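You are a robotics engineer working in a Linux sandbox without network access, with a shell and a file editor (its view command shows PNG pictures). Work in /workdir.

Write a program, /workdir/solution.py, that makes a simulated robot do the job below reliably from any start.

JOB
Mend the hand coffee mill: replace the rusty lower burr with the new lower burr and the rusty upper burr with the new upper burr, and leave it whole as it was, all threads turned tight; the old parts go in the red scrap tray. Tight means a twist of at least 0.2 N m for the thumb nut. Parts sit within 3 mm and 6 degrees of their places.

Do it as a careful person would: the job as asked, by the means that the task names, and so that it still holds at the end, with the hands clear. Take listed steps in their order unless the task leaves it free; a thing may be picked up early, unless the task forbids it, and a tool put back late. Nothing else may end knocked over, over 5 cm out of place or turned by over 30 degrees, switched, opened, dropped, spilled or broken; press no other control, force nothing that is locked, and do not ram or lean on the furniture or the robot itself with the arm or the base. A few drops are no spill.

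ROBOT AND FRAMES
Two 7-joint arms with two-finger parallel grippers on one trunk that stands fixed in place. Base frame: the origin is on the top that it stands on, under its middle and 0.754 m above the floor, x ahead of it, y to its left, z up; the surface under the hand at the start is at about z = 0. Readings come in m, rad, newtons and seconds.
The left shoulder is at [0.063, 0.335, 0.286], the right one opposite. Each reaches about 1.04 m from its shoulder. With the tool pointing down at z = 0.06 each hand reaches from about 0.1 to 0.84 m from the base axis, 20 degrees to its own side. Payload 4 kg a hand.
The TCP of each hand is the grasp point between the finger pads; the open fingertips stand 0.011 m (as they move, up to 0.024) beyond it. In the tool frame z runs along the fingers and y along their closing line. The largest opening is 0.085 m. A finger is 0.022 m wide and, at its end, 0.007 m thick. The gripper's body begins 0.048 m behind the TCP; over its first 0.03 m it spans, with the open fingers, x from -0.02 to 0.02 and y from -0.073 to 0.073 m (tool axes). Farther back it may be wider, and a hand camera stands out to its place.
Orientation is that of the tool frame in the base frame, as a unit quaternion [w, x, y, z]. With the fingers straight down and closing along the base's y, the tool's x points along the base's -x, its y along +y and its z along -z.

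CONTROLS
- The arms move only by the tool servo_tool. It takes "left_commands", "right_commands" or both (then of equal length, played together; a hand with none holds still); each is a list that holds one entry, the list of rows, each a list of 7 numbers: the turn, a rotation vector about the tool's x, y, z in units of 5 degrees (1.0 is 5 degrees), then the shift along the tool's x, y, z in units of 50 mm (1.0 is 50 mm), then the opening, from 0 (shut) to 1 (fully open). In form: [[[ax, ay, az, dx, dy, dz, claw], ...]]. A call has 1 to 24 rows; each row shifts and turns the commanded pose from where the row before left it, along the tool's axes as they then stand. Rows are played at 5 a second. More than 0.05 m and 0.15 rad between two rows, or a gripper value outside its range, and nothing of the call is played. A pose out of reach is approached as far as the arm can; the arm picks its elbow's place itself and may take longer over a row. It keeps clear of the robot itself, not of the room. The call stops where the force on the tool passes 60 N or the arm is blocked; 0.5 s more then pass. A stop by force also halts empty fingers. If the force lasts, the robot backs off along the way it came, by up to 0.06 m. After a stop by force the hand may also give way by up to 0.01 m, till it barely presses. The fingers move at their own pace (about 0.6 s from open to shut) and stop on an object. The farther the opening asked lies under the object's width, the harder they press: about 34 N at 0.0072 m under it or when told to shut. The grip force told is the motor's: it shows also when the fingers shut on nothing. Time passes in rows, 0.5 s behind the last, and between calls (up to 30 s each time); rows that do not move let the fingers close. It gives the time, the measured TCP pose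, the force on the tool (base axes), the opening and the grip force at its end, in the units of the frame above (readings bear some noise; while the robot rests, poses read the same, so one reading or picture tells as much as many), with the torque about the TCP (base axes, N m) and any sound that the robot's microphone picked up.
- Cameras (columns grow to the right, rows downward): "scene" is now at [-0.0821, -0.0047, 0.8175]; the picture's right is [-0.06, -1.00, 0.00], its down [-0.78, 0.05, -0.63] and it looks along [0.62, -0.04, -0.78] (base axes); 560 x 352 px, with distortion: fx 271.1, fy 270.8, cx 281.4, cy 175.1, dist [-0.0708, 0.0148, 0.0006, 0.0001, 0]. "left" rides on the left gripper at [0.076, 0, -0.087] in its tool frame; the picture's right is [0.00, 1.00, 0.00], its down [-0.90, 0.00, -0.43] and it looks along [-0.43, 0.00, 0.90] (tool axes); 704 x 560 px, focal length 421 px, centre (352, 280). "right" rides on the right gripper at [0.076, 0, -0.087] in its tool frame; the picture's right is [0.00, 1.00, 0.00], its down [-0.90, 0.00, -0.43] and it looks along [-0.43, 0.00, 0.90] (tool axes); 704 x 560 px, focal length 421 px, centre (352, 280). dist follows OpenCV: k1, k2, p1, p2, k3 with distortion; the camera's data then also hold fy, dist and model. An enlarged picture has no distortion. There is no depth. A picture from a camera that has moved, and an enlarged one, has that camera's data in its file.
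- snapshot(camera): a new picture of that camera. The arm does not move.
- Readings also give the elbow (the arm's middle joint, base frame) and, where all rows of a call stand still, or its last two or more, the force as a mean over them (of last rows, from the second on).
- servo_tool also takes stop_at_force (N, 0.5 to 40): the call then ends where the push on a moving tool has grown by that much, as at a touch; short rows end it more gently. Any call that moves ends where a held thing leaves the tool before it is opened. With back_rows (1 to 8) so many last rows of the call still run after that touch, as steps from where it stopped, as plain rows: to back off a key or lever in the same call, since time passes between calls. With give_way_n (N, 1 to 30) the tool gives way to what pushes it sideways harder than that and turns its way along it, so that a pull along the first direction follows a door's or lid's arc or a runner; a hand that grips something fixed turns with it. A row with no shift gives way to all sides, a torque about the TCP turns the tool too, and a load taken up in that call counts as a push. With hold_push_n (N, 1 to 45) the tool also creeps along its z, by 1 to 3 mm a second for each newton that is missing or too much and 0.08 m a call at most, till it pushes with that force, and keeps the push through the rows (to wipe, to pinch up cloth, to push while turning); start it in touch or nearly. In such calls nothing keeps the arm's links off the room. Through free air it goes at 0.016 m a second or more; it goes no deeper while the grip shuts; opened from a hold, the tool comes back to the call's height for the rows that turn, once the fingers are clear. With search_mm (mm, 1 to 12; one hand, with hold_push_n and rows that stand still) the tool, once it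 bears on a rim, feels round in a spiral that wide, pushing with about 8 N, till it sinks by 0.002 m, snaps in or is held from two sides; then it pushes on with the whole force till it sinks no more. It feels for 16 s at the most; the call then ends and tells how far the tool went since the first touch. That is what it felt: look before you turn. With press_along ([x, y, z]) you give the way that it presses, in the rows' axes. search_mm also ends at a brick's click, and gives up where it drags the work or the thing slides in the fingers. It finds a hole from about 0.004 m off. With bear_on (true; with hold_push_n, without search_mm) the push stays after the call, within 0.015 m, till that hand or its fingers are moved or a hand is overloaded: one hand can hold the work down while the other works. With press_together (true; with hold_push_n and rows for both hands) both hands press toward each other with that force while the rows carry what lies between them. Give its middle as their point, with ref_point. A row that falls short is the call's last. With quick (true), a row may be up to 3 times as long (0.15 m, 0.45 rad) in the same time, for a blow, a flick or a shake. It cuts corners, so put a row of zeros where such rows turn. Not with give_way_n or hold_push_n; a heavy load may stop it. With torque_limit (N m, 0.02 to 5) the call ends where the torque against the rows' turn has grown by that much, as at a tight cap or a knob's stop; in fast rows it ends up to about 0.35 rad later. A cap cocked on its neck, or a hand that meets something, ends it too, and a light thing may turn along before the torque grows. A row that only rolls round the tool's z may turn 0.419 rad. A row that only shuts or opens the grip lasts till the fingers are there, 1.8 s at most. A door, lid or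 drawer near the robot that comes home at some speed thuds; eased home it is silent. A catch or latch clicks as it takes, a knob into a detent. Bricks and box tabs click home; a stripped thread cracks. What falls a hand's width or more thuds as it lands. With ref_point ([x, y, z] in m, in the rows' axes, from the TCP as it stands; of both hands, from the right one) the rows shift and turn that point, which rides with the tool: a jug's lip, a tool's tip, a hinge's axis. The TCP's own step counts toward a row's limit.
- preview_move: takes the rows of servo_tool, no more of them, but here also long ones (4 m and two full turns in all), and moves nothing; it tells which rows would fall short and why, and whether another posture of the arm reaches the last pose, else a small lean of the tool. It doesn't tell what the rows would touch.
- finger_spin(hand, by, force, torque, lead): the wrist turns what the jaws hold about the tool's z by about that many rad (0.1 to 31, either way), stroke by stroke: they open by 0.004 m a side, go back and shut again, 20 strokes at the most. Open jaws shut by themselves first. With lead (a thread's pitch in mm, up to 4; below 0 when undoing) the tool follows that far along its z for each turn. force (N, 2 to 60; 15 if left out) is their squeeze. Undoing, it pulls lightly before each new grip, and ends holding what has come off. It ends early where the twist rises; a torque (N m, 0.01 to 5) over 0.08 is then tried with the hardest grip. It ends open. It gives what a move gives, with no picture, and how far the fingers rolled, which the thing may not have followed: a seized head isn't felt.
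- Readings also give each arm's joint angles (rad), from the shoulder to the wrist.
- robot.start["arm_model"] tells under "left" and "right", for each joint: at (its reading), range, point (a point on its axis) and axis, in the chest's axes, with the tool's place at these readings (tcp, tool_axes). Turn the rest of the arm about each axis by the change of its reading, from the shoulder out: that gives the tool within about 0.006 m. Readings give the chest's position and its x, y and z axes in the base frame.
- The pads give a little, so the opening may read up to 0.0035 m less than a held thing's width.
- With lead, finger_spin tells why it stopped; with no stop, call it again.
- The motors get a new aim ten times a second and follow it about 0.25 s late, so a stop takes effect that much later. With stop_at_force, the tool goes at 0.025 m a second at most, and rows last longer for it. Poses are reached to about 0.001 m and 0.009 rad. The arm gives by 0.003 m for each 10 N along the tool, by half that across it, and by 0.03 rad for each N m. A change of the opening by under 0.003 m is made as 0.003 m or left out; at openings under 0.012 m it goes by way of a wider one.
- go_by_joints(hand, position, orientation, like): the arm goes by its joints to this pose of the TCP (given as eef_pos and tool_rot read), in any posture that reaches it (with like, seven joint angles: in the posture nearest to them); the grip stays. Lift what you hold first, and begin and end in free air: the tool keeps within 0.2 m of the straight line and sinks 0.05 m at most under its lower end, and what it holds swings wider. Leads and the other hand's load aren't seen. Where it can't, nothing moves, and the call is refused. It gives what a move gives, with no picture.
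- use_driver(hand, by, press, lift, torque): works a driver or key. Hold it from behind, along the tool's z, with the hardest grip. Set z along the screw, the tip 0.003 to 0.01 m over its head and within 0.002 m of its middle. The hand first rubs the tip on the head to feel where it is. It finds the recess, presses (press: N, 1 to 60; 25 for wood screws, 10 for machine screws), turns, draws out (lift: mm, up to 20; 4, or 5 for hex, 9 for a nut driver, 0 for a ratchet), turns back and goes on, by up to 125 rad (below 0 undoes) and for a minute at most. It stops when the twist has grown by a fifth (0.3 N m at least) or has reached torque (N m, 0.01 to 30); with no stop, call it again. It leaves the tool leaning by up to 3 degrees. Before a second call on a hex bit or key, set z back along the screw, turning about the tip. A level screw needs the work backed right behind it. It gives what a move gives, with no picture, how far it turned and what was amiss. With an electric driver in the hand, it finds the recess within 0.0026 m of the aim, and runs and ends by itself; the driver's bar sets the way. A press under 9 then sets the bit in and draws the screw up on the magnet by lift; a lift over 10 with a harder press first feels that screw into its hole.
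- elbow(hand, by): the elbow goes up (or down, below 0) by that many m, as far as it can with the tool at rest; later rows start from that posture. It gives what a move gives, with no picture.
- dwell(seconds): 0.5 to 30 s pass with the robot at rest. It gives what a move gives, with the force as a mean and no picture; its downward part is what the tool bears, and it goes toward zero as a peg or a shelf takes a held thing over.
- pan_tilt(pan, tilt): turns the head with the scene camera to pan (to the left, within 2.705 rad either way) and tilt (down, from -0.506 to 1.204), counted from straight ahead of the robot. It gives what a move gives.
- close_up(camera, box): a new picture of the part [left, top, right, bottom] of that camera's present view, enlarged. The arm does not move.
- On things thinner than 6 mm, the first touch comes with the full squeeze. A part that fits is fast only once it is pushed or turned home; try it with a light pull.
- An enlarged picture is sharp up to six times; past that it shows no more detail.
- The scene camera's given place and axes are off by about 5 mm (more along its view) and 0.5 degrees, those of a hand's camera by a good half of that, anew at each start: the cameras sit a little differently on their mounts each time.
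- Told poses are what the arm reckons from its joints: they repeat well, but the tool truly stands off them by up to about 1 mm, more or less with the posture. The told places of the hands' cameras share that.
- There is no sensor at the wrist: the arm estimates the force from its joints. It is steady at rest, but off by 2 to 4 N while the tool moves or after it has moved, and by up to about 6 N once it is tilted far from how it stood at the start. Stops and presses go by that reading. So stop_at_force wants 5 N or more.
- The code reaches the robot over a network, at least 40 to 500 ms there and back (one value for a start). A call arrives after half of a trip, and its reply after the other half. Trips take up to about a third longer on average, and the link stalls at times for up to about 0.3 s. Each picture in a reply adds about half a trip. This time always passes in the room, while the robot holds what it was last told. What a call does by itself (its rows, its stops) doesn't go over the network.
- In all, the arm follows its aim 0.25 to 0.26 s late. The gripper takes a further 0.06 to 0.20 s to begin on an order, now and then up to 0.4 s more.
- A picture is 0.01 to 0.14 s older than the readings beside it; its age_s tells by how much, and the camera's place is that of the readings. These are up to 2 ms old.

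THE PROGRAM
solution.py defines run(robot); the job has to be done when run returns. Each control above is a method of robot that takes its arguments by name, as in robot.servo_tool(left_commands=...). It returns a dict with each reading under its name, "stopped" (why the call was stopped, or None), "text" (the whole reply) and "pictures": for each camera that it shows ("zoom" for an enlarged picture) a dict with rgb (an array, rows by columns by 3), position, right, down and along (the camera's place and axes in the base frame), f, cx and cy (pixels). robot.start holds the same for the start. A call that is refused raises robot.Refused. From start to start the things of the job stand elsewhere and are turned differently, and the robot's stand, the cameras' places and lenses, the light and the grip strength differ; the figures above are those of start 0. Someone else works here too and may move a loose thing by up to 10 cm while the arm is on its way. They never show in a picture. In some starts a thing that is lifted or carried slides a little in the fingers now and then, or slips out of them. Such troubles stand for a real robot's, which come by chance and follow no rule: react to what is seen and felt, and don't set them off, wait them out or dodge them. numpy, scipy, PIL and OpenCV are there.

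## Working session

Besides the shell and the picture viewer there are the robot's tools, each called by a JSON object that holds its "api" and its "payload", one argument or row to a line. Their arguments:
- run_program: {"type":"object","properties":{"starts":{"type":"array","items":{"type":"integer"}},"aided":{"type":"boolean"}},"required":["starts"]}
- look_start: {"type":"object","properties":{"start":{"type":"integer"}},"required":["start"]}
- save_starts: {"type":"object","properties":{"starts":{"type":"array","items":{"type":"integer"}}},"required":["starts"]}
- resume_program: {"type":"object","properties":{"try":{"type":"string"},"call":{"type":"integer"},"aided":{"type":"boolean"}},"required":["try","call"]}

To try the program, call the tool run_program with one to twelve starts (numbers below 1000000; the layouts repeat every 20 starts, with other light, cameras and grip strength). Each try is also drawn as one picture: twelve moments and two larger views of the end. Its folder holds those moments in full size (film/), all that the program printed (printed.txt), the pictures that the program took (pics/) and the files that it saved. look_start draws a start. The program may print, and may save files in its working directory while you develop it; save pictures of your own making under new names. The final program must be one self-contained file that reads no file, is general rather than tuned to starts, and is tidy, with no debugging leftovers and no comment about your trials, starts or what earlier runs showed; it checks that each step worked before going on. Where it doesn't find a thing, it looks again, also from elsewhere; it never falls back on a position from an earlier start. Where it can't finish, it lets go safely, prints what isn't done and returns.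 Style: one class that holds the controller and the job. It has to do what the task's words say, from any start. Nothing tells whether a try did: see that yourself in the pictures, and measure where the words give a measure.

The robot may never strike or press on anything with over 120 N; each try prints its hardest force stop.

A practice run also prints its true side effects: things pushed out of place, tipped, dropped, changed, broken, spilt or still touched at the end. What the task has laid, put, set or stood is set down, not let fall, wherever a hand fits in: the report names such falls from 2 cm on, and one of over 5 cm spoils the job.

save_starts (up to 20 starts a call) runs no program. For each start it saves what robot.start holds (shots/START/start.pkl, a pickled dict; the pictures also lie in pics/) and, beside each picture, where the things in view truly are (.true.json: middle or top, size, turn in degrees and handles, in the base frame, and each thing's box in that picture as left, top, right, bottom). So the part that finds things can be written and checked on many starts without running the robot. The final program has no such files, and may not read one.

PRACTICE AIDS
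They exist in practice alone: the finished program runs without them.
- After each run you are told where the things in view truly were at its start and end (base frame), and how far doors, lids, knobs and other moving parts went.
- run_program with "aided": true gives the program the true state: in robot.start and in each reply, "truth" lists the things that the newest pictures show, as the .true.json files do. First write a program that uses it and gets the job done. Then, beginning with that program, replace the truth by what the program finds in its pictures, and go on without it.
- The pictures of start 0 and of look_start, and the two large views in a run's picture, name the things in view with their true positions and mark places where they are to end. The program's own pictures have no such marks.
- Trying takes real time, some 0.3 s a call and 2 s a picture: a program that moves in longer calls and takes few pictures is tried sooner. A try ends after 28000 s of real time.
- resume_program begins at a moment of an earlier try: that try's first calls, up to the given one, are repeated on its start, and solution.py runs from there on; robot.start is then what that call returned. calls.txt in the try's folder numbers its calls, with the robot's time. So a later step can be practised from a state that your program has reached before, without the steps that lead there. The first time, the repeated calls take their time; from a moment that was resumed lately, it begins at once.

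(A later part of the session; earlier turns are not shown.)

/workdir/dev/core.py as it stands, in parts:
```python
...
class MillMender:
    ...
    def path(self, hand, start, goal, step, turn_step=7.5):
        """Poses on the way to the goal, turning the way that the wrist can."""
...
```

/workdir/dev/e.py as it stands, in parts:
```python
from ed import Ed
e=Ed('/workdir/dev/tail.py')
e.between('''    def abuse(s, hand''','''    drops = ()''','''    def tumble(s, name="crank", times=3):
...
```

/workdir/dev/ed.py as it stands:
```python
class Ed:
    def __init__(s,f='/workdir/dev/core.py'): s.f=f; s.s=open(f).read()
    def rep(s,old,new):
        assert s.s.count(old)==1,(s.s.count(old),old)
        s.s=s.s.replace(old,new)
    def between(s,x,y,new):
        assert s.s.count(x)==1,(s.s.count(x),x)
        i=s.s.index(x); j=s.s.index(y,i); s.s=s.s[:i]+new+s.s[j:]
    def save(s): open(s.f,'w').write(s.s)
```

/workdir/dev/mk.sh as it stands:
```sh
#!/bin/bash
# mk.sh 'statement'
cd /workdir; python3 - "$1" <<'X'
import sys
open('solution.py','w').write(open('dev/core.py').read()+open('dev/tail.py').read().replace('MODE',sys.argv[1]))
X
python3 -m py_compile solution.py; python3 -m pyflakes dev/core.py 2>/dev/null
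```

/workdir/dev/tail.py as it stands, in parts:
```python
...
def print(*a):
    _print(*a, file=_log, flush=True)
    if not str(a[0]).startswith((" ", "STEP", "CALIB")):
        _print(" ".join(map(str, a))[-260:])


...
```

{"api": "run_program", "payload": {
  "starts": [1012,1013,1014,1015,1016,1017,1018,1019,1020,1021,1022,1023]
}}

```text
start 1012: the program ran to its end; ended at 841 s after 361 calls; force stops 0; side effects: none; picture: runs/027_start1012/film.png
truly, at the start (base frame, m): new lower burr middle [0.622, -0.18, 0.013], turned 97.0 degrees; new upper burr middle [0.545, -0.25, 0.023], turned 90.0 degrees; burr housing middle [0.505, 0.02, 0.139], turned 90.0 degrees; bean hopper middle [0.505, 0.02, 0.191], turned 90.0 degrees; mill crank middle [0.505, 0.064, 0.246], turned 90.0 degrees; thumb nut middle [0.505, 0.02, 0.247], turned 90.0 degrees; mill scrap top [0.545, 0.275, 0.016], turned 90.0 degrees; coffee mill leaflet middle [0.175, 0.02, 0.133], turned 90.0 degrees; coffee mill base middle [0.508, 0.02, 0.131], turned 90.0 degrees
truly, at the end (base frame, m): new lower burr middle [0.505, 0.02, 0.123], turned 99.0 degrees; new upper burr middle [0.506, 0.02, 0.14], turned 96.0 degrees; burr housing middle [0.505, 0.019, 0.139], turned 92.0 degrees; bean hopper middle [0.505, 0.019, 0.191], turned 86.0 degrees; mill crank middle [0.505, 0.063, 0.246], turned 90.0 degrees; thumb nut middle [0.505, 0.02, 0.247], turned 75.0 degrees; rusty lower burr middle [0.541, 0.307, 0.023], turned 91.0 degrees; rusty upper burr middle [0.543, 0.237, 0.027], turned 90.0 degrees; mill scrap top [0.543, 0.275, 0.016], turned 91.0 degrees; red scrap tray middle [0.543, 0.275, 0.025], turned 91.0 degrees
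TWIST 0.3 True ['fingers rolled: 0.017', 'stopped: the twist at the wrist rose to the torque asked for'] gap 0.15 [None, None]
TWIST 0.4 True ['fingers rolled: 0.017', 'stopped: the twist at the wrist rose to the torque asked for'] gap 0.15 [None, None]
The mill is mended.

start 1013: the program ran to its end; ended at 797 s after 362 calls; force stops 0; side effects: none; picture: runs/027_start1013/film.png
truly, at the start (base frame, m): new lower burr middle [0.542, -0.219, 0.019], turned 175.0 degrees; new upper burr middle [0.595, -0.3, 0.023], turned 90.0 degrees; burr housing middle [0.555, -0.03, 0.139], turned 90.0 degrees; bean hopper middle [0.555, -0.03, 0.191], turned 90.0 degrees; mill crank middle [0.555, 0.014, 0.246], turned 90.0 degrees; thumb nut middle [0.555, -0.03, 0.247], turned 90.0 degrees; mill scrap top [0.595, 0.225, 0.016], turned 90.0 degrees; coffee mill leaflet middle [0.225, -0.03, 0.133], turned 90.0 degrees; coffee mill base middle [0.558, -0.03, 0.131], turned 90.0 degrees; oak work board middle [0.53, -0.03, 0.006], turned 90.0 degrees; red scrap tray middle [0.595, 0.225, 0.025], turned 90.0 degrees
truly, at the end (base frame, m): new lower burr middle [0.556, -0.029, 0.123], turned 155.0 degrees; new upper burr middle [0.556, -0.03, 0.14], turned 90.0 degrees; burr housing middle [0.555, -0.029, 0.139], turned 90.0 degrees; bean hopper middle [0.556, -0.029, 0.191], turned 90.0 degrees; mill crank middle [0.555, 0.014, 0.246], turned 90.0 degrees; thumb nut middle [0.555, -0.03, 0.247], turned 71.0 degrees; rusty lower burr middle [0.594, 0.258, 0.023], turned 91.0 degrees; rusty upper burr middle [0.595, 0.193, 0.027], turned 90.0 degrees; mill scrap top [0.594, 0.226, 0.016], turned 90.0 degrees; red scrap tray middle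 [0.594, 0.226, 0.025], turned 90.0 degrees; icing tip middle [0.18, -0.33, 0.019], turned 99.0 degrees
TWIST 0.3 False ['fingers rolled: 1.501'] gap 3.76 [None, None]
TWIST 0.3 True ['fingers rolled: 0.017', 'stopped: the twist at the wrist rose to the torque asked for'] gap 0.43 [None, None]
TWIST 0.4 True ['fingers rolled: 0.017', 'stopped: the twist at the wrist rose to the torque asked for'] gap 0.43 [None, None]
The mill is mended.

start 1014: the program ran to its end; ended at 823 s after 380 calls; force stops 0; side effects: none; picture: runs/027_start1014/film.png
truly, at the start (base frame, m): new lower burr middle [0.566, -0.326, 0.017], turned 93.0 degrees; new upper burr middle [0.545, -0.25, 0.023], turned 90.0 degrees; burr housing middle [0.505, 0.02, 0.139], turned 90.0 degrees; bean hopper middle [0.505, 0.02, 0.191], turned 90.0 degrees; mill crank middle [0.505, 0.064, 0.246], turned 90.0 degrees; thumb nut middle [0.505, 0.02, 0.247], turned 90.0 degrees; rusty upper burr middle [0.505, 0.02, 0.14], turned 90.0 degrees; mill scrap top [0.545, 0.275, 0.016], turned 90.0 degrees; coffee mill base middle [0.508, 0.02, 0.131], turned 90.0 degrees; coffee mill leaflet middle [0.175, 0.02, 0.133], turned 90.0 degrees; oak work board middle [0.48, 0.02, 0.006], turned 90.0 degrees
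truly, at the end (base frame, m): new upper burr middle [0.505, 0.021, 0.14], turned 90.0 degrees; burr housing middle [0.505, 0.021, 0.139], turned 93.0 degrees; bean hopper middle [0.505, 0.021, 0.191], turned 95.0 degrees; mill crank middle [0.504, 0.063, 0.246], turned 91.0 degrees; thumb nut middle [0.505, 0.02, 0.247], turned 126.0 degrees; rusty lower burr middle [0.544, 0.308, 0.023], turned 90.0 degrees; rusty upper burr middle [0.544, 0.243, 0.027], turned 90.0 degrees; mill scrap top [0.544, 0.275, 0.016], turned 90.0 degrees; red scrap tray middle [0.544, 0.275, 0.025], turned 90.0 degrees
Mishap: the thumb nut slipped out of the fingers.
NUT 1 321 None 
LIES [325] thumb nut True 0 [ 425. -132.   13.] lean 6.4 yaw 1.9 [(0.74, 0, 12), (0.54, 90, -69), (0.37, 180, 0)] cpu 4
TWIST 0.3 True ['fingers rolled: 0.017', 'stopped: the twist at the wrist rose to the torque asked for'] gap 0.16 [None, None]
TWIST 0.4 True ['fingers rolled: 0.209', 'stopped: the twist at the wrist rose to the torque asked for'] gap 0.16 [None, None]
The mill is mended.

start 1015: the program ran to its end; ended at 874 s after 358 calls; force stops 0; side effects: none; picture: runs/027_start1015/film.png
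truly, at the start (base frame, m): new lower burr middle [0.659, -0.202, 0.016], turned -142.0 degrees; new upper burr middle [0.595, -0.3, 0.023], turned 90.0 degrees; burr housing middle [0.555, -0.03, 0.139], turned 90.0 degrees; bean hopper middle [0.555, -0.03, 0.191], turned 90.0 degrees; mill crank middle [0.555, 0.014, 0.246], turned 90.0 degrees; thumb nut middle [0.555, -0.03, 0.247], turned 90.0 degrees; mill scrap top [0.595, 0.225, 0.016], turned 90.0 degrees; red scrap tray middle [0.595, 0.225, 0.025], turned 90.0 degrees; coffee mill leaflet middle [0.225, -0.03, 0.133], turned 90.0 degrees; coffee mill base middle [0.558, -0.03, 0.131], turned 90.0 degrees
truly, at the end (base frame, m): new lower burr middle [0.556, -0.03, 0.123], turned -142.0 degrees; new upper burr middle [0.555, -0.031, 0.14], turned 92.0 degrees; burr housing middle [0.555, -0.032, 0.139], turned 90.0 degrees; bean hopper middle [0.556, -0.032, 0.191], turned 90.0 degrees; mill crank middle [0.554, 0.013, 0.246], turned 91.0 degrees; thumb nut middle [0.555, -0.03, 0.247], turned 71.0 degrees; rusty lower burr middle [0.593, 0.258, 0.023], turned 90.0 degrees; rusty upper burr middle [0.593, 0.193, 0.027], turned 90.0 degrees; mill scrap top [0.593, 0.226, 0.016], turned 90.0 degrees; red scrap tray middle [0.593, 0.226, 0.025], turned 90.0 degrees; icing tip middle [0.18, -0.33, 0.019], turned 99.0 degrees
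TWIST 0.3 True ['fingers rolled: 0.017', 'stopped: the twist at the wrist rose to the torque asked for'] gap 0.15 [None, None]
TWIST 0.4 True ['fingers rolled: 0.017', 'stopped: the twist at the wrist rose to the torque asked for'] gap 0.15 [None, None]
The mill is mended.

start 1016: the program ran to its end; ended at 831 s after 384 calls; force stops 0; side effects: none; picture: runs/027_start1016/film.png
truly, at the start (base frame, m): new lower burr middle [0.57, -0.336, 0.014], turned -54.0 degrees; new upper burr middle [0.545, -0.25, 0.023], turned 90.0 degrees; burr housing middle [0.505, 0.02, 0.139], turned 90.0 degrees; bean hopper middle [0.505, 0.02, 0.191], turned 90.0 degrees; mill crank middle [0.505, 0.064, 0.246], turned 90.0 degrees; thumb nut middle [0.505, 0.02, 0.247], turned 90.0 degrees; rusty upper burr middle [0.505, 0.02, 0.14], turned 90.0 degrees; mill scrap top [0.545, 0.275, 0.016], turned 90.0 degrees; coffee mill leaflet middle [0.175, 0.02, 0.133], turned 90.0 degrees; coffee mill base middle [0.508, 0.02, 0.131], turned 90.0 degrees
truly, at the end (base frame, m): new upper burr middle [0.506, 0.02, 0.14], turned 91.0 degrees; burr housing middle [0.506, 0.021, 0.139], turned 91.0 degrees; bean hopper middle [0.505, 0.02, 0.191], turned 91.0 degrees; mill crank middle [0.504, 0.063, 0.246], turned 91.0 degrees; thumb nut middle [0.505, 0.02, 0.247], turned 72.0 degrees; rusty lower burr middle [0.546, 0.31, 0.023], turned 91.0 degrees; rusty upper burr middle [0.545, 0.245, 0.027], turned 90.0 degrees; mill scrap top [0.545, 0.276, 0.016], turned 90.0 degrees; red scrap tray middle [0.545, 0.276, 0.025], turned 90.0 degrees
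TWIST 0.3 True ['fingers rolled: 0.035', 'stopped: the twist at the wrist rose to the torque asked for'] gap 0.15 [None, None]
TWIST 0.4 True ['fingers rolled: 0.035', 'stopped: the twist at the wrist rose to the torque asked for'] gap 0.15 [None, None]
The mill is mended.

start 1017: the program ran to its end; ended at 810 s after 367 calls; force stops 0; side effects: none; picture: runs/027_start1017/film.png
truly, at the start (base frame, m): new lower burr middle [0.675, -0.189, 0.013], turned -134.0 degrees; new upper burr middle [0.595, -0.3, 0.023], turned 90.0 degrees; burr housing middle [0.555, -0.03, 0.139], turned 90.0 degrees; bean hopper middle [0.555, -0.03, 0.191], turned 90.0 degrees; mill crank middle [0.555, 0.014, 0.246], turned 90.0 degrees; thumb nut middle [0.555, -0.03, 0.247], turned 90.0 degrees; mill scrap top [0.595, 0.225, 0.016], turned 90.0 degrees; coffee mill leaflet middle [0.225, -0.03, 0.133], turned 90.0 degrees; coffee mill base middle [0.558, -0.03, 0.131], turned 90.0 degrees
truly, at the end (base frame, m): new lower burr middle [0.555, -0.029, 0.123], turned -135.0 degrees; new upper burr middle [0.555, -0.03, 0.14], turned 90.0 degrees; burr housing middle [0.556, -0.031, 0.139], turned 90.0 degrees; bean hopper middle [0.556, -0.031, 0.191], turned 88.0 degrees; mill crank middle [0.555, 0.014, 0.246], turned 90.0 degrees; thumb nut middle [0.555, -0.03, 0.247], turned 72.0 degrees; rusty lower burr middle [0.594, 0.259, 0.023], turned 90.0 degrees; rusty upper burr middle [0.595, 0.191, 0.027], turned 90.0 degrees; mill scrap top [0.595, 0.226, 0.016], turned 90.0 degrees; red scrap tray middle [0.595, 0.226, 0.025], turned 90.0 degrees; icing tip middle [0.18, -0.33, 0.019], turned 99.0 degrees
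TWIST 0.3 True ['fingers rolled: 0.017', 'stopped: the twist at the wrist rose to the torque asked for'] gap 0.16 [None, None]
TWIST 0.4 True ['fingers rolled: 0.017', 'stopped: the twist at the wrist rose to the torque asked for'] gap 0.16 [None, None]
The mill is mended.

start 1018: the program ran to its end; ended at 798 s after 380 calls; force stops 0; side effects: none; picture: runs/027_start1018/film.png
truly, at the start (base frame, m): new lower burr middle [0.512, -0.332, 0.015], turned 160.0 degrees; new upper burr middle [0.545, -0.25, 0.023], turned 90.0 degrees; burr housing middle [0.505, 0.02, 0.139], turned 90.0 degrees; bean hopper middle [0.505, 0.02, 0.191], turned 90.0 degrees; mill crank middle [0.505, 0.064, 0.246], turned 90.0 degrees; thumb nut middle [0.505, 0.02, 0.247], turned 90.0 degrees; rusty upper burr middle [0.505, 0.02, 0.14], turned 90.0 degrees; mill scrap top [0.545, 0.275, 0.016], turned 90.0 degrees; coffee mill leaflet middle [0.175, 0.02, 0.133], turned 90.0 degrees; coffee mill base middle [0.508, 0.02, 0.131], turned 90.0 degrees; oak work board middle [0.48, 0.02, 0.006], turned 90.0 degrees; red scrap tray middle [0.545, 0.275, 0.025], turned 90.0 degrees
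truly, at the end (base frame, m): new upper burr middle [0.505, 0.02, 0.14], turned 90.0 degrees; burr housing middle [0.506, 0.02, 0.139], turned 94.0 degrees; bean hopper middle [0.506, 0.019, 0.191], turned 87.0 degrees; mill crank middle [0.504, 0.063, 0.246], turned 92.0 degrees; thumb nut middle [0.505, 0.02, 0.247], turned 70.0 degrees; rusty lower burr middle [0.547, 0.308, 0.023], turned 91.0 degrees; rusty upper burr middle [0.548, 0.242, 0.027], turned 90.0 degrees; mill scrap top [0.547, 0.275, 0.016], turned 90.0 degrees; red scrap tray middle [0.547, 0.275, 0.025], turned 90.0 degrees
Mishap: the housing slipped out of the fingers.
TWIST 0.3 True ['fingers rolled: 0.017', 'stopped: the twist at the wrist rose to the torque asked for'] gap 0.1 [None, None]
TWIST 0.4 True ['fingers rolled: 0.017', 'stopped: the twist at the wrist rose to the torque asked for'] gap 0.1 [None, None]
The mill is mended.

start 1019: the program ran to its end; ended at 941 s after 372 calls; force stops 0; side effects: none; picture: runs/027_start1019/film.png
truly, at the start (base frame, m): new lower burr middle [0.638, -0.241, 0.007], turned -92.0 degrees; new upper burr middle [0.545, -0.25, 0.023], turned 90.0 degrees; burr housing middle [0.505, 0.02, 0.139], turned 90.0 degrees; bean hopper middle [0.505, 0.02, 0.191], turned 90.0 degrees; mill crank middle [0.505, 0.064, 0.246], turned 90.0 degrees; thumb nut middle [0.505, 0.02, 0.247], turned 90.0 degrees; mill scrap top [0.545, 0.275, 0.016], turned 90.0 degrees; coffee mill leaflet middle [0.175, 0.02, 0.133], turned 90.0 degrees; coffee mill base middle [0.508, 0.02, 0.131], turned 90.0 degrees; oak work board middle [0.48, 0.02, 0.006], turned 90.0 degrees; red scrap tray middle [0.545, 0.275, 0.025], turned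 90.0 degrees; icing tip middle [0.13, -0.28, 0.019], turned 99.0 degrees
truly, at the end (base frame, m): new lower burr middle [0.506, 0.02, 0.123], turned 10.0 degrees; new upper burr middle [0.505, 0.021, 0.14], turned 96.0 degrees; burr housing middle [0.505, 0.02, 0.139], turned 85.0 degrees; bean hopper middle [0.506, 0.019, 0.191], turned 91.0 degrees; mill crank middle [0.505, 0.064, 0.246], turned 90.0 degrees; thumb nut middle [0.505, 0.02, 0.247], turned 72.0 degrees; rusty lower burr middle [0.544, 0.308, 0.023], turned 90.0 degrees; rusty upper burr middle [0.544, 0.242, 0.027], turned 90.0 degrees; mill scrap top [0.544, 0.276, 0.016], turned 90.0 degrees; red scrap tray middle [0.544, 0.276, 0.025], turned 90.0 degrees
TWIST 0.3 False ['fingers rolled: 1.501'] gap 4.28 [None, None]
TWIST 0.3 True ['fingers rolled: 0.017', 'stopped: the twist at the wrist rose to the torque asked for'] gap 0.45 [None, None]
TWIST 0.4 True ['fingers rolled: 0.017', 'stopped: the twist at the wrist rose to the torque asked for'] gap 0.45 [None, None]
The mill is mended.

start 1020: the program ran to its end; ended at 816 s after 361 calls; force stops 0; side effects: none; picture: runs/027_start1020/film.png
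truly, at the start (base frame, m): new lower burr middle [0.486, -0.175, 0.019], turned 176.0 degrees; new upper burr middle [0.545, -0.25, 0.023], turned 90.0 degrees; burr housing middle [0.505, 0.02, 0.139], turned 90.0 degrees; bean hopper middle [0.505, 0.02, 0.191], turned 90.0 degrees; mill crank middle [0.505, 0.064, 0.246], turned 90.0 degrees; thumb nut middle [0.505, 0.02, 0.247], turned 90.0 degrees; rusty upper burr middle [0.505, 0.02, 0.14], turned 90.0 degrees; mill scrap top [0.545, 0.275, 0.016], turned 90.0 degrees; coffee mill leaflet middle [0.175, 0.02, 0.133], turned 90.0 degrees; coffee mill base middle [0.508, 0.02, 0.131], turned 90.0 degrees; oak work board middle [0.48, 0.02, 0.006], turned 90.0 degrees
truly, at the end (base frame, m): new lower burr middle [0.505, 0.02, 0.123], turned 159.0 degrees; new upper burr middle [0.505, 0.02, 0.14], turned 90.0 degrees; burr housing middle [0.505, 0.019, 0.139], turned 90.0 degrees; bean hopper middle [0.506, 0.02, 0.191], turned 90.0 degrees; mill crank middle [0.504, 0.063, 0.246], turned 91.0 degrees; thumb nut middle [0.505, 0.02, 0.247], turned 73.0 degrees; rusty lower burr middle [0.543, 0.308, 0.023], turned 91.0 degrees; rusty upper burr middle [0.544, 0.239, 0.027], turned 90.0 degrees; mill scrap top [0.544, 0.276, 0.016], turned 90.0 degrees; red scrap tray middle [0.544, 0.276, 0.025], turned 90.0 degrees
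TWIST 0.3 True ['fingers rolled: 0.017', 'stopped: the twist at the wrist rose to the torque asked for'] gap 0.13 [None, None]
TWIST 0.4 True ['fingers rolled: 0.017', 'stopped: the twist at the wrist rose to the torque asked for'] gap 0.13 [None, None]
The mill is mended.

start 1021: the program ran to its end; ended at 792 s after 370 calls; force stops 0; side effects: none; picture: runs/027_start1021/film.png
truly, at the start (base frame, m): new lower burr middle [0.674, -0.277, 0.013], turned -77.0 degrees; new upper burr middle [0.595, -0.3, 0.023], turned 90.0 degrees; burr housing middle [0.555, -0.03, 0.139], turned 90.0 degrees; bean hopper middle [0.555, -0.03, 0.191], turned 90.0 degrees; mill crank middle [0.555, 0.014, 0.246], turned 90.0 degrees; thumb nut middle [0.555, -0.03, 0.247], turned 90.0 degrees; mill scrap top [0.595, 0.225, 0.016], turned 90.0 degrees; coffee mill leaflet middle [0.225, -0.03, 0.133], turned 90.0 degrees; coffee mill base middle [0.558, -0.03, 0.131], turned 90.0 degrees; oak work board middle [0.53, -0.03, 0.006], turned 90.0 degrees; icing tip middle [0.18, -0.33, 0.019], turned 99.0 degrees
truly, at the end (base frame, m): new lower burr middle [0.554, -0.03, 0.123], turned -67.0 degrees; new upper burr middle [0.554, -0.029, 0.14], turned 85.0 degrees; burr housing middle [0.555, -0.029, 0.139], turned 89.0 degrees; bean hopper middle [0.555, -0.029, 0.191], turned 89.0 degrees; mill crank middle [0.553, 0.014, 0.246], turned 90.0 degrees; thumb nut middle [0.554, -0.03, 0.247], turned 74.0 degrees; rusty lower burr middle [0.595, 0.259, 0.023], turned 90.0 degrees; rusty upper burr middle [0.595, 0.192, 0.027], turned 90.0 degrees; mill scrap top [0.595, 0.226, 0.016], turned 90.0 degrees; red scrap tray middle [0.595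, 0.226, 0.025], turned 90.0 degrees; icing tip middle [0.18, -0.33, 0.019], turned 99.0 degrees
TWIST 0.3 True ['fingers rolled: 0.017', 'stopped: the twist at the wrist rose to the torque asked for'] gap 0.15 [None, None]
TWIST 0.4 True ['fingers rolled: 0.017', 'stopped: the twist at the wrist rose to the torque asked for'] gap 0.15 [None, None]
The mill is mended.

start 1022: the program ran to its end; ended at 936 s after 377 calls; force stops 0; side effects: none; picture: runs/027_start1022/film.png
truly, at the start (base frame, m): new lower burr middle [0.711, -0.258, 0.007], turned 14.0 degrees; new upper burr middle [0.595, -0.3, 0.023], turned 90.0 degrees; burr housing middle [0.555, -0.03, 0.139], turned 90.0 degrees; bean hopper middle [0.555, -0.03, 0.191], turned 90.0 degrees; mill crank middle [0.555, 0.014, 0.246], turned 90.0 degrees; thumb nut middle [0.555, -0.03, 0.247], turned 90.0 degrees; mill scrap top [0.595, 0.225, 0.016], turned 90.0 degrees; coffee mill leaflet middle [0.225, -0.03, 0.133], turned 90.0 degrees; coffee mill base middle [0.558, -0.03, 0.131], turned 90.0 degrees; oak work board middle [0.53, -0.03, 0.006], turned 90.0 degrees; icing tip middle [0.18, -0.33, 0.019], turned 99.0 degrees; red scrap tray middle [0.595, 0.225, 0.025], turned 90.0 degrees
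truly, at the end (base frame, m): new lower burr middle [0.556, -0.03, 0.123], turned -7.0 degrees; new upper burr middle [0.556, -0.03, 0.14], turned 90.0 degrees; burr housing middle [0.556, -0.031, 0.139], turned 91.0 degrees; bean hopper middle [0.556, -0.031, 0.191], turned 93.0 degrees; mill crank middle [0.554, 0.013, 0.246], turned 91.0 degrees; thumb nut middle [0.555, -0.03, 0.247], turned 70.0 degrees; rusty lower burr middle [0.597, 0.257, 0.023], turned 92.0 degrees; rusty upper burr middle [0.597, 0.19, 0.027], turned 90.0 degrees; mill scrap top [0.596, 0.225, 0.016], turned 90.0 degrees; red scrap tray middle [0.596, 0.225, 0.025], turned 90.0 degrees; icing tip middle [0.18, -0.33, 0.019], turned 99.0 degrees
TWIST 0.3 True ['fingers rolled: 0.017', 'stopped: the twist at the wrist rose to the torque asked for'] gap 0.11 [None, None]
TWIST 0.4 True ['fingers rolled: 0.017', 'stopped: the twist at the wrist rose to the torque asked for'] gap 0.11 [None, None]
The mill is mended.

start 1023: the program ran to its end; ended at 856 s after 369 calls; force stops 0; side effects: none; picture: runs/027_start1023/film.png
truly, at the start (base frame, m): new lower burr middle [0.518, -0.26, 0.019], turned -31.0 degrees; new upper burr middle [0.595, -0.3, 0.023], turned 90.0 degrees; burr housing middle [0.555, -0.03, 0.139], turned 90.0 degrees; bean hopper middle [0.555, -0.03, 0.191], turned 90.0 degrees; mill crank middle [0.555, 0.014, 0.246], turned 90.0 degrees; thumb nut middle [0.555, -0.03, 0.247], turned 90.0 degrees; mill scrap top [0.595, 0.225, 0.016], turned 90.0 degrees; coffee mill leaflet middle [0.225, -0.03, 0.133], turned 90.0 degrees; coffee mill base middle [0.558, -0.03, 0.131], turned 90.0 degrees; oak work board middle [0.53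, -0.03, 0.006], turned 90.0 degrees; red scrap tray middle [0.595, 0.225, 0.025], turned 90.0 degrees
truly, at the end (base frame, m): new lower burr middle [0.556, -0.03, 0.123], turned -91.0 degrees; new upper burr middle [0.555, -0.029, 0.14], turned 91.0 degrees; burr housing middle [0.555, -0.031, 0.139], turned 90.0 degrees; bean hopper middle [0.555, -0.03, 0.191], turned 90.0 degrees; mill crank middle [0.554, 0.014, 0.246], turned 91.0 degrees; thumb nut middle [0.555, -0.03, 0.247], turned 72.0 degrees; rusty lower burr middle [0.592, 0.259, 0.023], turned 90.0 degrees; rusty upper burr middle [0.592, 0.191, 0.027], turned 90.0 degrees; mill scrap top [0.593, 0.226, 0.016], turned 90.0 degrees; red scrap tray middle [0.593, 0.226, 0.025], turned 90.0 degrees; icing tip middle [0.18, -0.33, 0.019], turned 99.0 degrees
TWIST 0.3 True ['fingers rolled: 0.017', 'stopped: the twist at the wrist rose to the torque asked for'] gap 0.15 [None, None]
TWIST 0.4 True ['fingers rolled: 0.035', 'stopped: the twist at the wrist rose to the torque asked for'] gap 0.15 [None, None]
The mill is mended.
```

View /workdir/runs/027_start1014/film.png

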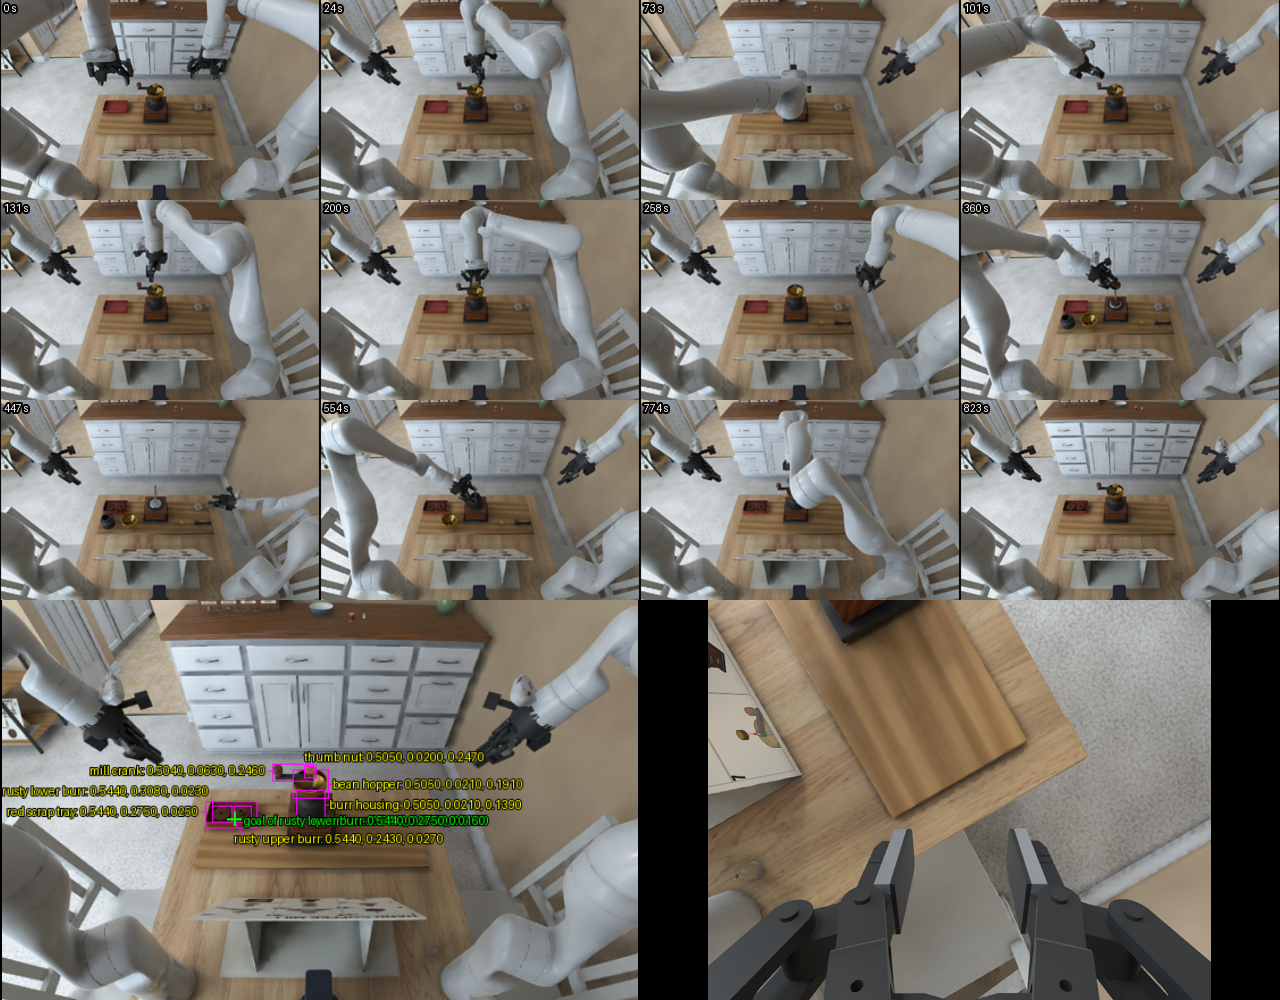

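```bash
cd /workdir && python3 - <<'X'
import sys; sys.path.insert(0,'dev')
from ed import Ed
e=Ed('/workdir/dev/tail.py')
e.rep('''    if not str(a[0]).startswith((" ", "STEP", "CALIB")):''','''    if not str(a[0]).startswith((" ", "STEP", "CALIB", "LIES")):''')
e.save()
X
dev/mk.sh 'globals().update(LOST=2, ATTEMPTS=9); m.tumble()'
```

```text
(no output)
```

{"api": "run_program", "payload": {
  "starts": [0,1,2,3,4,8,13,14,58],
  "aided": true
}}

```text
start 0: the program ran to its end; ended at 610 s after 215 calls; force stops 0; side effects: none; picture: runs/028_start0/film.png
truly, at the start (base frame, m): new lower burr middle [0.486, -0.175, 0.019], turned 176.0 degrees; new upper burr middle [0.545, -0.25, 0.023], turned 90.0 degrees; burr housing middle [0.505, 0.02, 0.139], turned 90.0 degrees; bean hopper middle [0.505, 0.02, 0.191], turned 90.0 degrees; mill crank middle [0.505, 0.064, 0.246], turned 90.0 degrees; thumb nut middle [0.505, 0.02, 0.247], turned 90.0 degrees; rusty upper burr middle [0.505, 0.02, 0.14], turned 90.0 degrees; mill scrap top [0.545, 0.275, 0.016], turned 90.0 degrees; coffee mill leaflet middle [0.175, 0.02, 0.133], turned 90.0 degrees; coffee mill base middle [0.508, 0.02, 0.131], turned 90.0 degrees
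truly, at the end (base frame, m): new lower burr middle [0.486, -0.175, 0.019], turned 176.0 degrees; new upper burr middle [0.545, -0.25, 0.023], turned 90.0 degrees; burr housing middle [0.504, 0.02, 0.139], turned 91.0 degrees; bean hopper middle [0.504, 0.021, 0.191], turned 92.0 degrees; mill crank middle [0.508, 0.004, 0.219], turned 102.0 degrees; thumb nut middle [0.385, -0.09, 0.021], turned 29.0 degrees; mill scrap top [0.545, 0.275, 0.016], turned 90.0 degrees; red scrap tray middle [0.545, 0.275, 0.025], turned 90.0 degrees; coffee mill base middle [0.508, 0.02, 0.131], turned 90.0 degrees; oak work board middle [0.48, 0.02, 0.006], turned 90.0 degrees
DROPPED crank right 63 15  TRUE [0.508, 0.004, 0.219] [0.168, 0.27] yaw 102.0 tilt 67
893, in track_down
    if not self.examine(hand, name) and not self.examine(OTHER[hand], name):
                                            ~~~~~~~~~~~~^^^^^^^^^^^^^^^^^^^
  File "solution.py", line 1559, in examine
    raise KeyError("lost")
KeyError: 'lost'

start 1: the program ran to its end; ended at 1668 s after 510 calls; force stops 0; side effects: none; picture: runs/028_start1/film.png
truly, at the start (base frame, m): new lower burr middle [0.674, -0.278, 0.013], turned -77.0 degrees; new upper burr middle [0.595, -0.3, 0.023], turned 90.0 degrees; burr housing middle [0.555, -0.03, 0.139], turned 90.0 degrees; bean hopper middle [0.555, -0.03, 0.191], turned 90.0 degrees; mill crank middle [0.555, 0.014, 0.246], turned 90.0 degrees; thumb nut middle [0.555, -0.03, 0.247], turned 90.0 degrees; mill scrap top [0.595, 0.225, 0.016], turned 90.0 degrees; coffee mill leaflet middle [0.225, -0.03, 0.133], turned 90.0 degrees; coffee mill base middle [0.558, -0.03, 0.131], turned 90.0 degrees; oak work board middle [0.53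, -0.03, 0.006], turned 90.0 degrees
truly, at the end (base frame, m): new lower burr middle [0.674, -0.278, 0.013], turned -77.0 degrees; new upper burr middle [0.595, -0.3, 0.023], turned 90.0 degrees; burr housing middle [0.554, -0.031, 0.139], turned 90.0 degrees; bean hopper middle [0.553, -0.032, 0.191], turned 89.0 degrees; mill crank middle [0.592, 0.146, 0.026], turned 32.0 degrees; thumb nut middle [0.474, -0.18, 0.021], turned 30.0 degrees; rusty upper burr middle [0.555, -0.03, 0.14], turned 90.0 degrees; mill scrap top [0.595, 0.225, 0.016], turned 90.0 degrees; red scrap tray middle [0.595, 0.225, 0.025], turned 90.0 degrees; coffee mill base middle [0.558, -0.03, 0.131], turned 90.0 degrees; oak work board middle [0.53, -0.03, 0.006], turned 90.0 degrees; coffee mill leaflet middle [0.225, -0.03, 0.133], turned 90.0 degrees; icing tip middle [0.18, -0.33, 0.019], turned 99.0 degrees
DROPPED crank right 0 17  TRUE [0.592, 0.144, 0.028] [-0.01, 0.066] yaw 29.0 tilt 124
Mishap: the left hand did not get where it should.
Mishap: the left hand did not get where it should.
Mishap: the fingers met something above the crank.
Mishap: the left hand did not get where it should.
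Mishap: the left hand did not get where it should.
Mishap: the fingers did not close on the crank.
Mishap: the fingers did not close on the crank.
Mishap: the left hand did not get where it should.
Mishap: the left hand did not get where it should.
RECOVERED crank failed  TRUE [0.592, 0.146, 0.026] [-0.015, 0.067] yaw 32.0 tilt 138

start 2: the program ran to its end; ended at 564 s after 262 calls; force stops 0; side effects: none; picture: runs/028_start2/film.png
truly, at the start (base frame, m): new lower burr middle [0.711, -0.258, 0.007], turned 14.0 degrees; new upper burr middle [0.595, -0.3, 0.023], turned 90.0 degrees; burr housing middle [0.555, -0.03, 0.139], turned 90.0 degrees; bean hopper middle [0.555, -0.03, 0.191], turned 90.0 degrees; mill crank middle [0.555, 0.014, 0.246], turned 90.0 degrees; thumb nut middle [0.555, -0.03, 0.247], turned 90.0 degrees; mill scrap top [0.595, 0.225, 0.016], turned 90.0 degrees; coffee mill leaflet middle [0.225, -0.03, 0.133], turned 90.0 degrees; coffee mill base middle [0.558, -0.03, 0.131], turned 90.0 degrees; oak work board middle [0.53, -0.03, 0.006], turned 90.0 degrees; icing tip middle [0.18, -0.33, 0.019], turned 99.0 degrees; red scrap tray middle [0.595, 0.225, 0.025], turned 90.0 degrees
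truly, at the end (base frame, m): new lower burr middle [0.711, -0.258, 0.007], turned 14.0 degrees; new upper burr middle [0.595, -0.3, 0.023], turned 90.0 degrees; burr housing middle [0.554, -0.03, 0.139], turned 89.0 degrees; bean hopper middle [0.553, -0.029, 0.191], turned 89.0 degrees; mill crank middle [0.56, -0.045, 0.219], turned 109.0 degrees; thumb nut middle [0.475, -0.18, 0.021], turned 32.0 degrees; mill scrap top [0.595, 0.225, 0.016], turned 90.0 degrees; red scrap tray middle [0.595, 0.225, 0.025], turned 90.0 degrees; coffee mill base middle [0.558, -0.03, 0.131], turned 90.0 degrees; oak work board middle [0.53, -0.03, 0.006], turned 90.0 degrees; icing tip middle [0.18, -0.33, 0.019], turned 99.0 degrees
DROPPED crank right 88 15  TRUE [0.56, -0.045, 0.219] [0.168, 0.27] yaw 109.0 tilt 66
893, in track_down
    if not self.examine(hand, name) and not self.examine(OTHER[hand], name):
                                            ~~~~~~~~~~~~^^^^^^^^^^^^^^^^^^^
  File "solution.py", line 1559, in examine
    raise KeyError("lost")
KeyError: 'lost'

start 3: the program ran to its end; ended at 601 s after 273 calls; force stops 0; side effects: none; picture: runs/028_start3/film.png
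truly, at the start (base frame, m): new lower burr middle [0.518, -0.26, 0.019], turned -31.0 degrees; new upper burr middle [0.595, -0.3, 0.023], turned 90.0 degrees; burr housing middle [0.555, -0.03, 0.139], turned 90.0 degrees; bean hopper middle [0.555, -0.03, 0.191], turned 90.0 degrees; mill crank middle [0.555, 0.014, 0.246], turned 90.0 degrees; thumb nut middle [0.555, -0.03, 0.247], turned 90.0 degrees; mill scrap top [0.595, 0.225, 0.016], turned 90.0 degrees; coffee mill leaflet middle [0.225, -0.03, 0.133], turned 90.0 degrees; coffee mill base middle [0.558, -0.03, 0.131], turned 90.0 degrees; oak work board middle [0.53, -0.03, 0.006], turned 90.0 degrees; red scrap tray middle [0.595, 0.225, 0.025], turned 90.0 degrees
truly, at the end (base frame, m): new lower burr middle [0.518, -0.26, 0.019], turned -31.0 degrees; new upper burr middle [0.595, -0.3, 0.023], turned 90.0 degrees; burr housing middle [0.555, -0.03, 0.139], turned 89.0 degrees; bean hopper middle [0.556, -0.029, 0.191], turned 91.0 degrees; mill crank middle [0.574, -0.041, 0.216], turned 141.0 degrees; thumb nut middle [0.475, -0.18, 0.021], turned 32.0 degrees; rusty upper burr middle [0.555, -0.03, 0.14], turned 90.0 degrees; mill scrap top [0.595, 0.225, 0.016], turned 90.0 degrees; coffee mill base middle [0.558, -0.03, 0.131], turned 90.0 degrees; red scrap tray middle [0.595, 0.225, 0.025], turned 90.0 degrees; oak work board middle [0.53, -0.03, 0.006], turned 90.0 degrees; icing tip middle [0.18, -0.33, 0.019], turned 99.0 degrees
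DROPPED crank right 82 5  TRUE [0.574, -0.041, 0.216] [0.181, 0.252] yaw 141.0 tilt 91
893, in track_down
    if not self.examine(hand, name) and not self.examine(OTHER[hand], name):
                                            ~~~~~~~~~~~~^^^^^^^^^^^^^^^^^^^
  File "solution.py", line 1559, in examine
    raise KeyError("lost")
KeyError: 'lost'

start 4: the program ran to its end; ended at 528 s after 234 calls; force stops 0; side effects: none; picture: runs/028_start4/film.png
truly, at the start (base frame, m): new lower burr middle [0.46, -0.247, 0.019], turned -100.0 degrees; new upper burr middle [0.545, -0.25, 0.023], turned 90.0 degrees; burr housing middle [0.505, 0.02, 0.139], turned 90.0 degrees; bean hopper middle [0.505, 0.02, 0.191], turned 90.0 degrees; mill crank middle [0.505, 0.064, 0.246], turned 90.0 degrees; thumb nut middle [0.505, 0.02, 0.247], turned 90.0 degrees; rusty upper burr middle [0.505, 0.02, 0.14], turned 90.0 degrees; mill scrap top [0.545, 0.275, 0.016], turned 90.0 degrees; coffee mill leaflet middle [0.175, 0.02, 0.133], turned 90.0 degrees; coffee mill base middle [0.508, 0.02, 0.131], turned 90.0 degrees
truly, at the end (base frame, m): new lower burr middle [0.46, -0.247, 0.019], turned -100.0 degrees; new upper burr middle [0.545, -0.25, 0.023], turned 90.0 degrees; burr housing middle [0.504, 0.021, 0.139], turned 90.0 degrees; bean hopper middle [0.504, 0.021, 0.191], turned 89.0 degrees; mill crank middle [0.5, 0.004, 0.219], turned 71.0 degrees; thumb nut middle [0.386, -0.091, 0.021], turned 32.0 degrees; mill scrap top [0.545, 0.275, 0.016], turned 90.0 degrees; coffee mill base middle [0.508, 0.02, 0.131], turned 90.0 degrees; oak work board middle [0.48, 0.02, 0.006], turned 90.0 degrees; red scrap tray middle [0.545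, 0.275, 0.025], turned 90.0 degrees
DROPPED crank right 52 3  TRUE [0.5, 0.004, 0.219] [0.168, 0.269] yaw 71.0 tilt 68
893, in track_down
    if not self.examine(hand, name) and not self.examine(OTHER[hand], name):
                                            ~~~~~~~~~~~~^^^^^^^^^^^^^^^^^^^
  File "solution.py", line 1559, in examine
    raise KeyError("lost")
KeyError: 'lost'

start 8: the program ran to its end; ended at 800 s after 288 calls; force stops 0; side effects: mill scrap is still touched; picture: runs/028_start8/film.png
truly, at the start (base frame, m): new lower burr middle [0.511, -0.216, 0.019], turned 111.0 degrees; new upper burr middle [0.595, -0.25, 0.023], turned 90.0 degrees; burr housing middle [0.555, 0.02, 0.139], turned 90.0 degrees; bean hopper middle [0.555, 0.02, 0.191], turned 90.0 degrees; mill crank middle [0.555, 0.064, 0.246], turned 90.0 degrees; thumb nut middle [0.555, 0.02, 0.247], turned 90.0 degrees; mill scrap top [0.595, 0.275, 0.016], turned 90.0 degrees; coffee mill leaflet middle [0.225, 0.02, 0.133], turned 90.0 degrees; coffee mill base middle [0.558, 0.02, 0.131], turned 90.0 degrees; red scrap tray middle [0.595, 0.275, 0.025], turned 90.0 degrees; oak work board middle [0.53, 0.02, 0.006], turned 90.0 degrees
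truly, at the end (base frame, m): new lower burr middle [0.511, -0.216, 0.019], turned 111.0 degrees; new upper burr middle [0.595, -0.25, 0.023], turned 90.0 degrees; burr housing middle [0.555, 0.02, 0.139], turned 90.0 degrees; bean hopper middle [0.555, 0.02, 0.191], turned 90.0 degrees; mill crank middle [0.577, 0.172, 0.025], turned 111.0 degrees; thumb nut middle [0.475, -0.131, 0.021], turned 31.0 degrees; rusty upper burr middle [0.555, 0.02, 0.14], turned 90.0 degrees; mill scrap top [0.633, 0.284, 0.016], turned 63.0 degrees; red scrap tray middle [0.633, 0.284, 0.025], turned 63.0 degrees; coffee mill base middle [0.558, 0.02, 0.131], turned 90.0 degrees; oak work board middle [0.53, 0.02, 0.006], turned 90.0 degrees; coffee mill leaflet middle [0.225, 0.02, 0.133], turned 90.0 degrees; icing tip middle [0.18, -0.28, 0.019], turned 99.0 degrees
DROPPED crank right 0 6  TRUE [0.618, 0.184, 0.049] [0.032, 0.067] yaw 65.0 tilt 90
Mishap: the fingers met something above the crank.
Mishap: the crank is nowhere to be seen.
Mishap: the fingers met something above the crank.
Mishap: the fingers met something above the crank.
Mishap: the fingers met something above the crank.
Mishap: the fingers met something above the crank.
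Mishap: the fingers met something above the crank.
Mishap: the fingers met something above the crank.
RECOVERED crank failed  TRUE [0.577, 0.172, 0.025] [0.005, 0.044] yaw 111.0 tilt 76

start 13: the program ran to its end; ended at 1888 s after 856 calls; force stops 0; side effects: none; picture: runs/028_start13/film.png
truly, at the start (base frame, m): new lower burr middle [0.542, -0.219, 0.019], turned 175.0 degrees; new upper burr middle [0.595, -0.3, 0.023], turned 90.0 degrees; burr housing middle [0.555, -0.03, 0.139], turned 90.0 degrees; bean hopper middle [0.555, -0.03, 0.191], turned 90.0 degrees; mill crank middle [0.555, 0.014, 0.246], turned 90.0 degrees; thumb nut middle [0.555, -0.03, 0.247], turned 90.0 degrees; mill scrap top [0.595, 0.225, 0.016], turned 90.0 degrees; coffee mill leaflet middle [0.225, -0.03, 0.133], turned 90.0 degrees
truly, at the end (base frame, m): new lower burr middle [0.542, -0.219, 0.019], turned 175.0 degrees; new upper burr middle [0.595, -0.3, 0.023], turned 90.0 degrees; burr housing middle [0.555, -0.03, 0.139], turned 90.0 degrees; bean hopper middle [0.556, -0.031, 0.191], turned 89.0 degrees; mill crank middle [0.614, 0.267, 0.049], turned -111.0 degrees; thumb nut middle [0.435, -0.14, 0.021], turned 31.0 degrees; mill scrap top [0.598, 0.226, 0.016], turned 90.0 degrees; icing tip middle [0.18, -0.33, 0.019], turned 99.0 degrees
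DROPPED crank right 41 8  TRUE [0.417, 0.027, 0.02] [-0.001, 0.041] yaw -42.0 tilt 86
Mishap: the fingers met something above the crank.
Mishap: the fingers met something above the crank.
Mishap: the fingers met something above the crank.
Mishap: the fingers met something above the crank.
Mishap: the fingers met something above the crank.
RECOVERED crank done  TRUE [0.483, 0.141, 0.033] [0.009, 0.057] yaw 135.0 tilt 2
DROPPED crank left 0 5  TRUE [0.614, 0.267, 0.049] [0.012, 0.085] yaw -111.0 tilt 17
RECOVERED crank done  TRUE [0.614, 0.267, 0.049] [0.012, 0.085] yaw -111.0 tilt 17
RIG FAILED the fingers met something above the crank
Mishap: the fingers met something above the crank.
Mishap: the fingers met something above the crank.
Mishap: the fingers met something above the crank.
Mishap: the fingers met something above the crank.
Mishap: the crank could not be measured.
Mishap: the crank could not be measured.
Mishap: the crank could not be measured.
Mishap: the crank could not be measured.
Mishap: the crank could not be measured.
RECOVERED crank failed  TRUE [0.614, 0.267, 0.049] [0.012, 0.085] yaw -111.0 tilt 17

start 14: the program ran to its end; ended at 1076 s after 427 calls; force stops 0; side effects: none; picture: runs/028_start14/film.png
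truly, at the start (base frame, m): new lower burr middle [0.566, -0.326, 0.017], turned 93.0 degrees; new upper burr middle [0.545, -0.25, 0.023], turned 90.0 degrees; burr housing middle [0.505, 0.02, 0.139], turned 90.0 degrees; bean hopper middle [0.505, 0.02, 0.191], turned 90.0 degrees; mill crank middle [0.505, 0.064, 0.246], turned 90.0 degrees; thumb nut middle [0.505, 0.02, 0.247], turned 90.0 degrees; rusty upper burr middle [0.505, 0.02, 0.14], turned 90.0 degrees; mill scrap top [0.545, 0.275, 0.016], turned 90.0 degrees; coffee mill base middle [0.508, 0.02, 0.131], turned 90.0 degrees; red scrap tray middle [0.545, 0.275, 0.025], turned 90.0 degrees; coffee mill leaflet middle [0.175, 0.02, 0.133], turned 90.0 degrees; oak work board middle [0.48, 0.02, 0.006], turned 90.0 degrees
truly, at the end (base frame, m): new lower burr middle [0.566, -0.326, 0.017], turned 93.0 degrees; new upper burr middle [0.545, -0.25, 0.023], turned 90.0 degrees; burr housing middle [0.505, 0.02, 0.139], turned 90.0 degrees; bean hopper middle [0.505, 0.02, 0.191], turned 90.0 degrees; mill crank middle [0.489, 0.015, 0.239], turned 89.0 degrees; thumb nut middle [0.385, -0.091, 0.021], turned 32.0 degrees; rusty upper burr middle [0.505, 0.02, 0.14], turned 90.0 degrees; mill scrap top [0.546, 0.278, 0.016], turned 89.0 degrees; coffee mill base middle [0.508, 0.02, 0.131], turned 90.0 degrees; coffee mill leaflet middle [0.175, 0.02, 0.133], turned 90.0 degrees; oak work board middle [0.48, 0.02, 0.006], turned 90.0 degrees; red scrap tray middle [0.546, 0.278, 0.025], turned 89.0 degrees
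DROPPED crank right 21 15  TRUE [0.475, 0.224, 0.025] [0.005, 0.044] yaw -87.0 tilt 76
RECOVERED crank done  TRUE [0.433, 0.19, 0.033] [0.009, 0.057] yaw 137.0 tilt 2
DROPPED crank left 0 13  TRUE [0.573, 0.152, 0.024] [0.005, 0.043] yaw 21.0 tilt 78
RECOVERED crank done  TRUE [0.425, 0.215, 0.033] [0.009, 0.057] yaw -90.0 tilt 2
DROPPED crank left 50 4  TRUE [0.489, 0.015, 0.239] [0.215, 0.263] yaw 89.0 tilt 2
893, in track_down
    if not self.examine(hand, name) and not self.examine(OTHER[hand], name):
                                            ~~~~~~~~~~~~^^^^^^^^^^^^^^^^^^^
  File "solution.py", line 1559, in examine
    raise KeyError("lost")
KeyError: 'lost'

start 58: the program ran to its end; ended at 694 s after 281 calls; force stops 0; side effects: none; picture: runs/028_start58/film.png
truly, at the start (base frame, m): new lower burr middle [0.512, -0.332, 0.015], turned 160.0 degrees; new upper burr middle [0.545, -0.25, 0.023], turned 90.0 degrees; burr housing middle [0.505, 0.02, 0.139], turned 90.0 degrees; bean hopper middle [0.505, 0.02, 0.191], turned 90.0 degrees; mill crank middle [0.505, 0.064, 0.246], turned 90.0 degrees; thumb nut middle [0.505, 0.02, 0.247], turned 90.0 degrees; rusty upper burr middle [0.505, 0.02, 0.14], turned 90.0 degrees; mill scrap top [0.545, 0.275, 0.016], turned 90.0 degrees; coffee mill leaflet middle [0.175, 0.02, 0.133], turned 90.0 degrees
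truly, at the end (base frame, m): new lower burr middle [0.512, -0.332, 0.015], turned 160.0 degrees; new upper burr middle [0.545, -0.25, 0.023], turned 90.0 degrees; burr housing middle [0.505, 0.02, 0.139], turned 90.0 degrees; bean hopper middle [0.505, 0.02, 0.191], turned 90.0 degrees; mill crank middle [0.505, 0.064, 0.244], turned 90.0 degrees; thumb nut middle [0.424, -0.13, 0.021], turned 35.0 degrees; rusty upper burr middle [0.505, 0.02, 0.14], turned 90.0 degrees; mill scrap top [0.551, 0.273, 0.016], turned 91.0 degrees; coffee mill base middle [0.508, 0.02, 0.131], turned 90.0 degrees; oak work board middle [0.48, 0.02, 0.006], turned 90.0 degrees; red scrap tray middle [0.551, 0.273, 0.025], turned 91.0 degrees; coffee mill leaflet middle [0.175, 0.02, 0.133], turned 90.0 degrees
DROPPED crank right 0 10  TRUE [0.535, 0.227, 0.039] [0.009, 0.069] yaw 64.0 tilt 80
Mishap: the crank slipped out of the fingers.
RECOVERED crank done  TRUE [0.448, 0.204, 0.033] [0.009, 0.057] yaw -75.0 tilt 2
DROPPED crank left 0 8  TRUE [0.526, 0.222, 0.056] [0.011, 0.101] yaw 64.0 tilt 30
RECOVERED crank done  TRUE [0.517, 0.224, 0.05] [0.011, 0.089] yaw 65.0 tilt 20
RIG FAILED the fingers met something above the crank
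Mishap: the crank slipped out of the fingers.
RECOVERED crank done  TRUE [0.505, 0.064, 0.244] [0.22, 0.269] yaw 90.0 tilt 3
```

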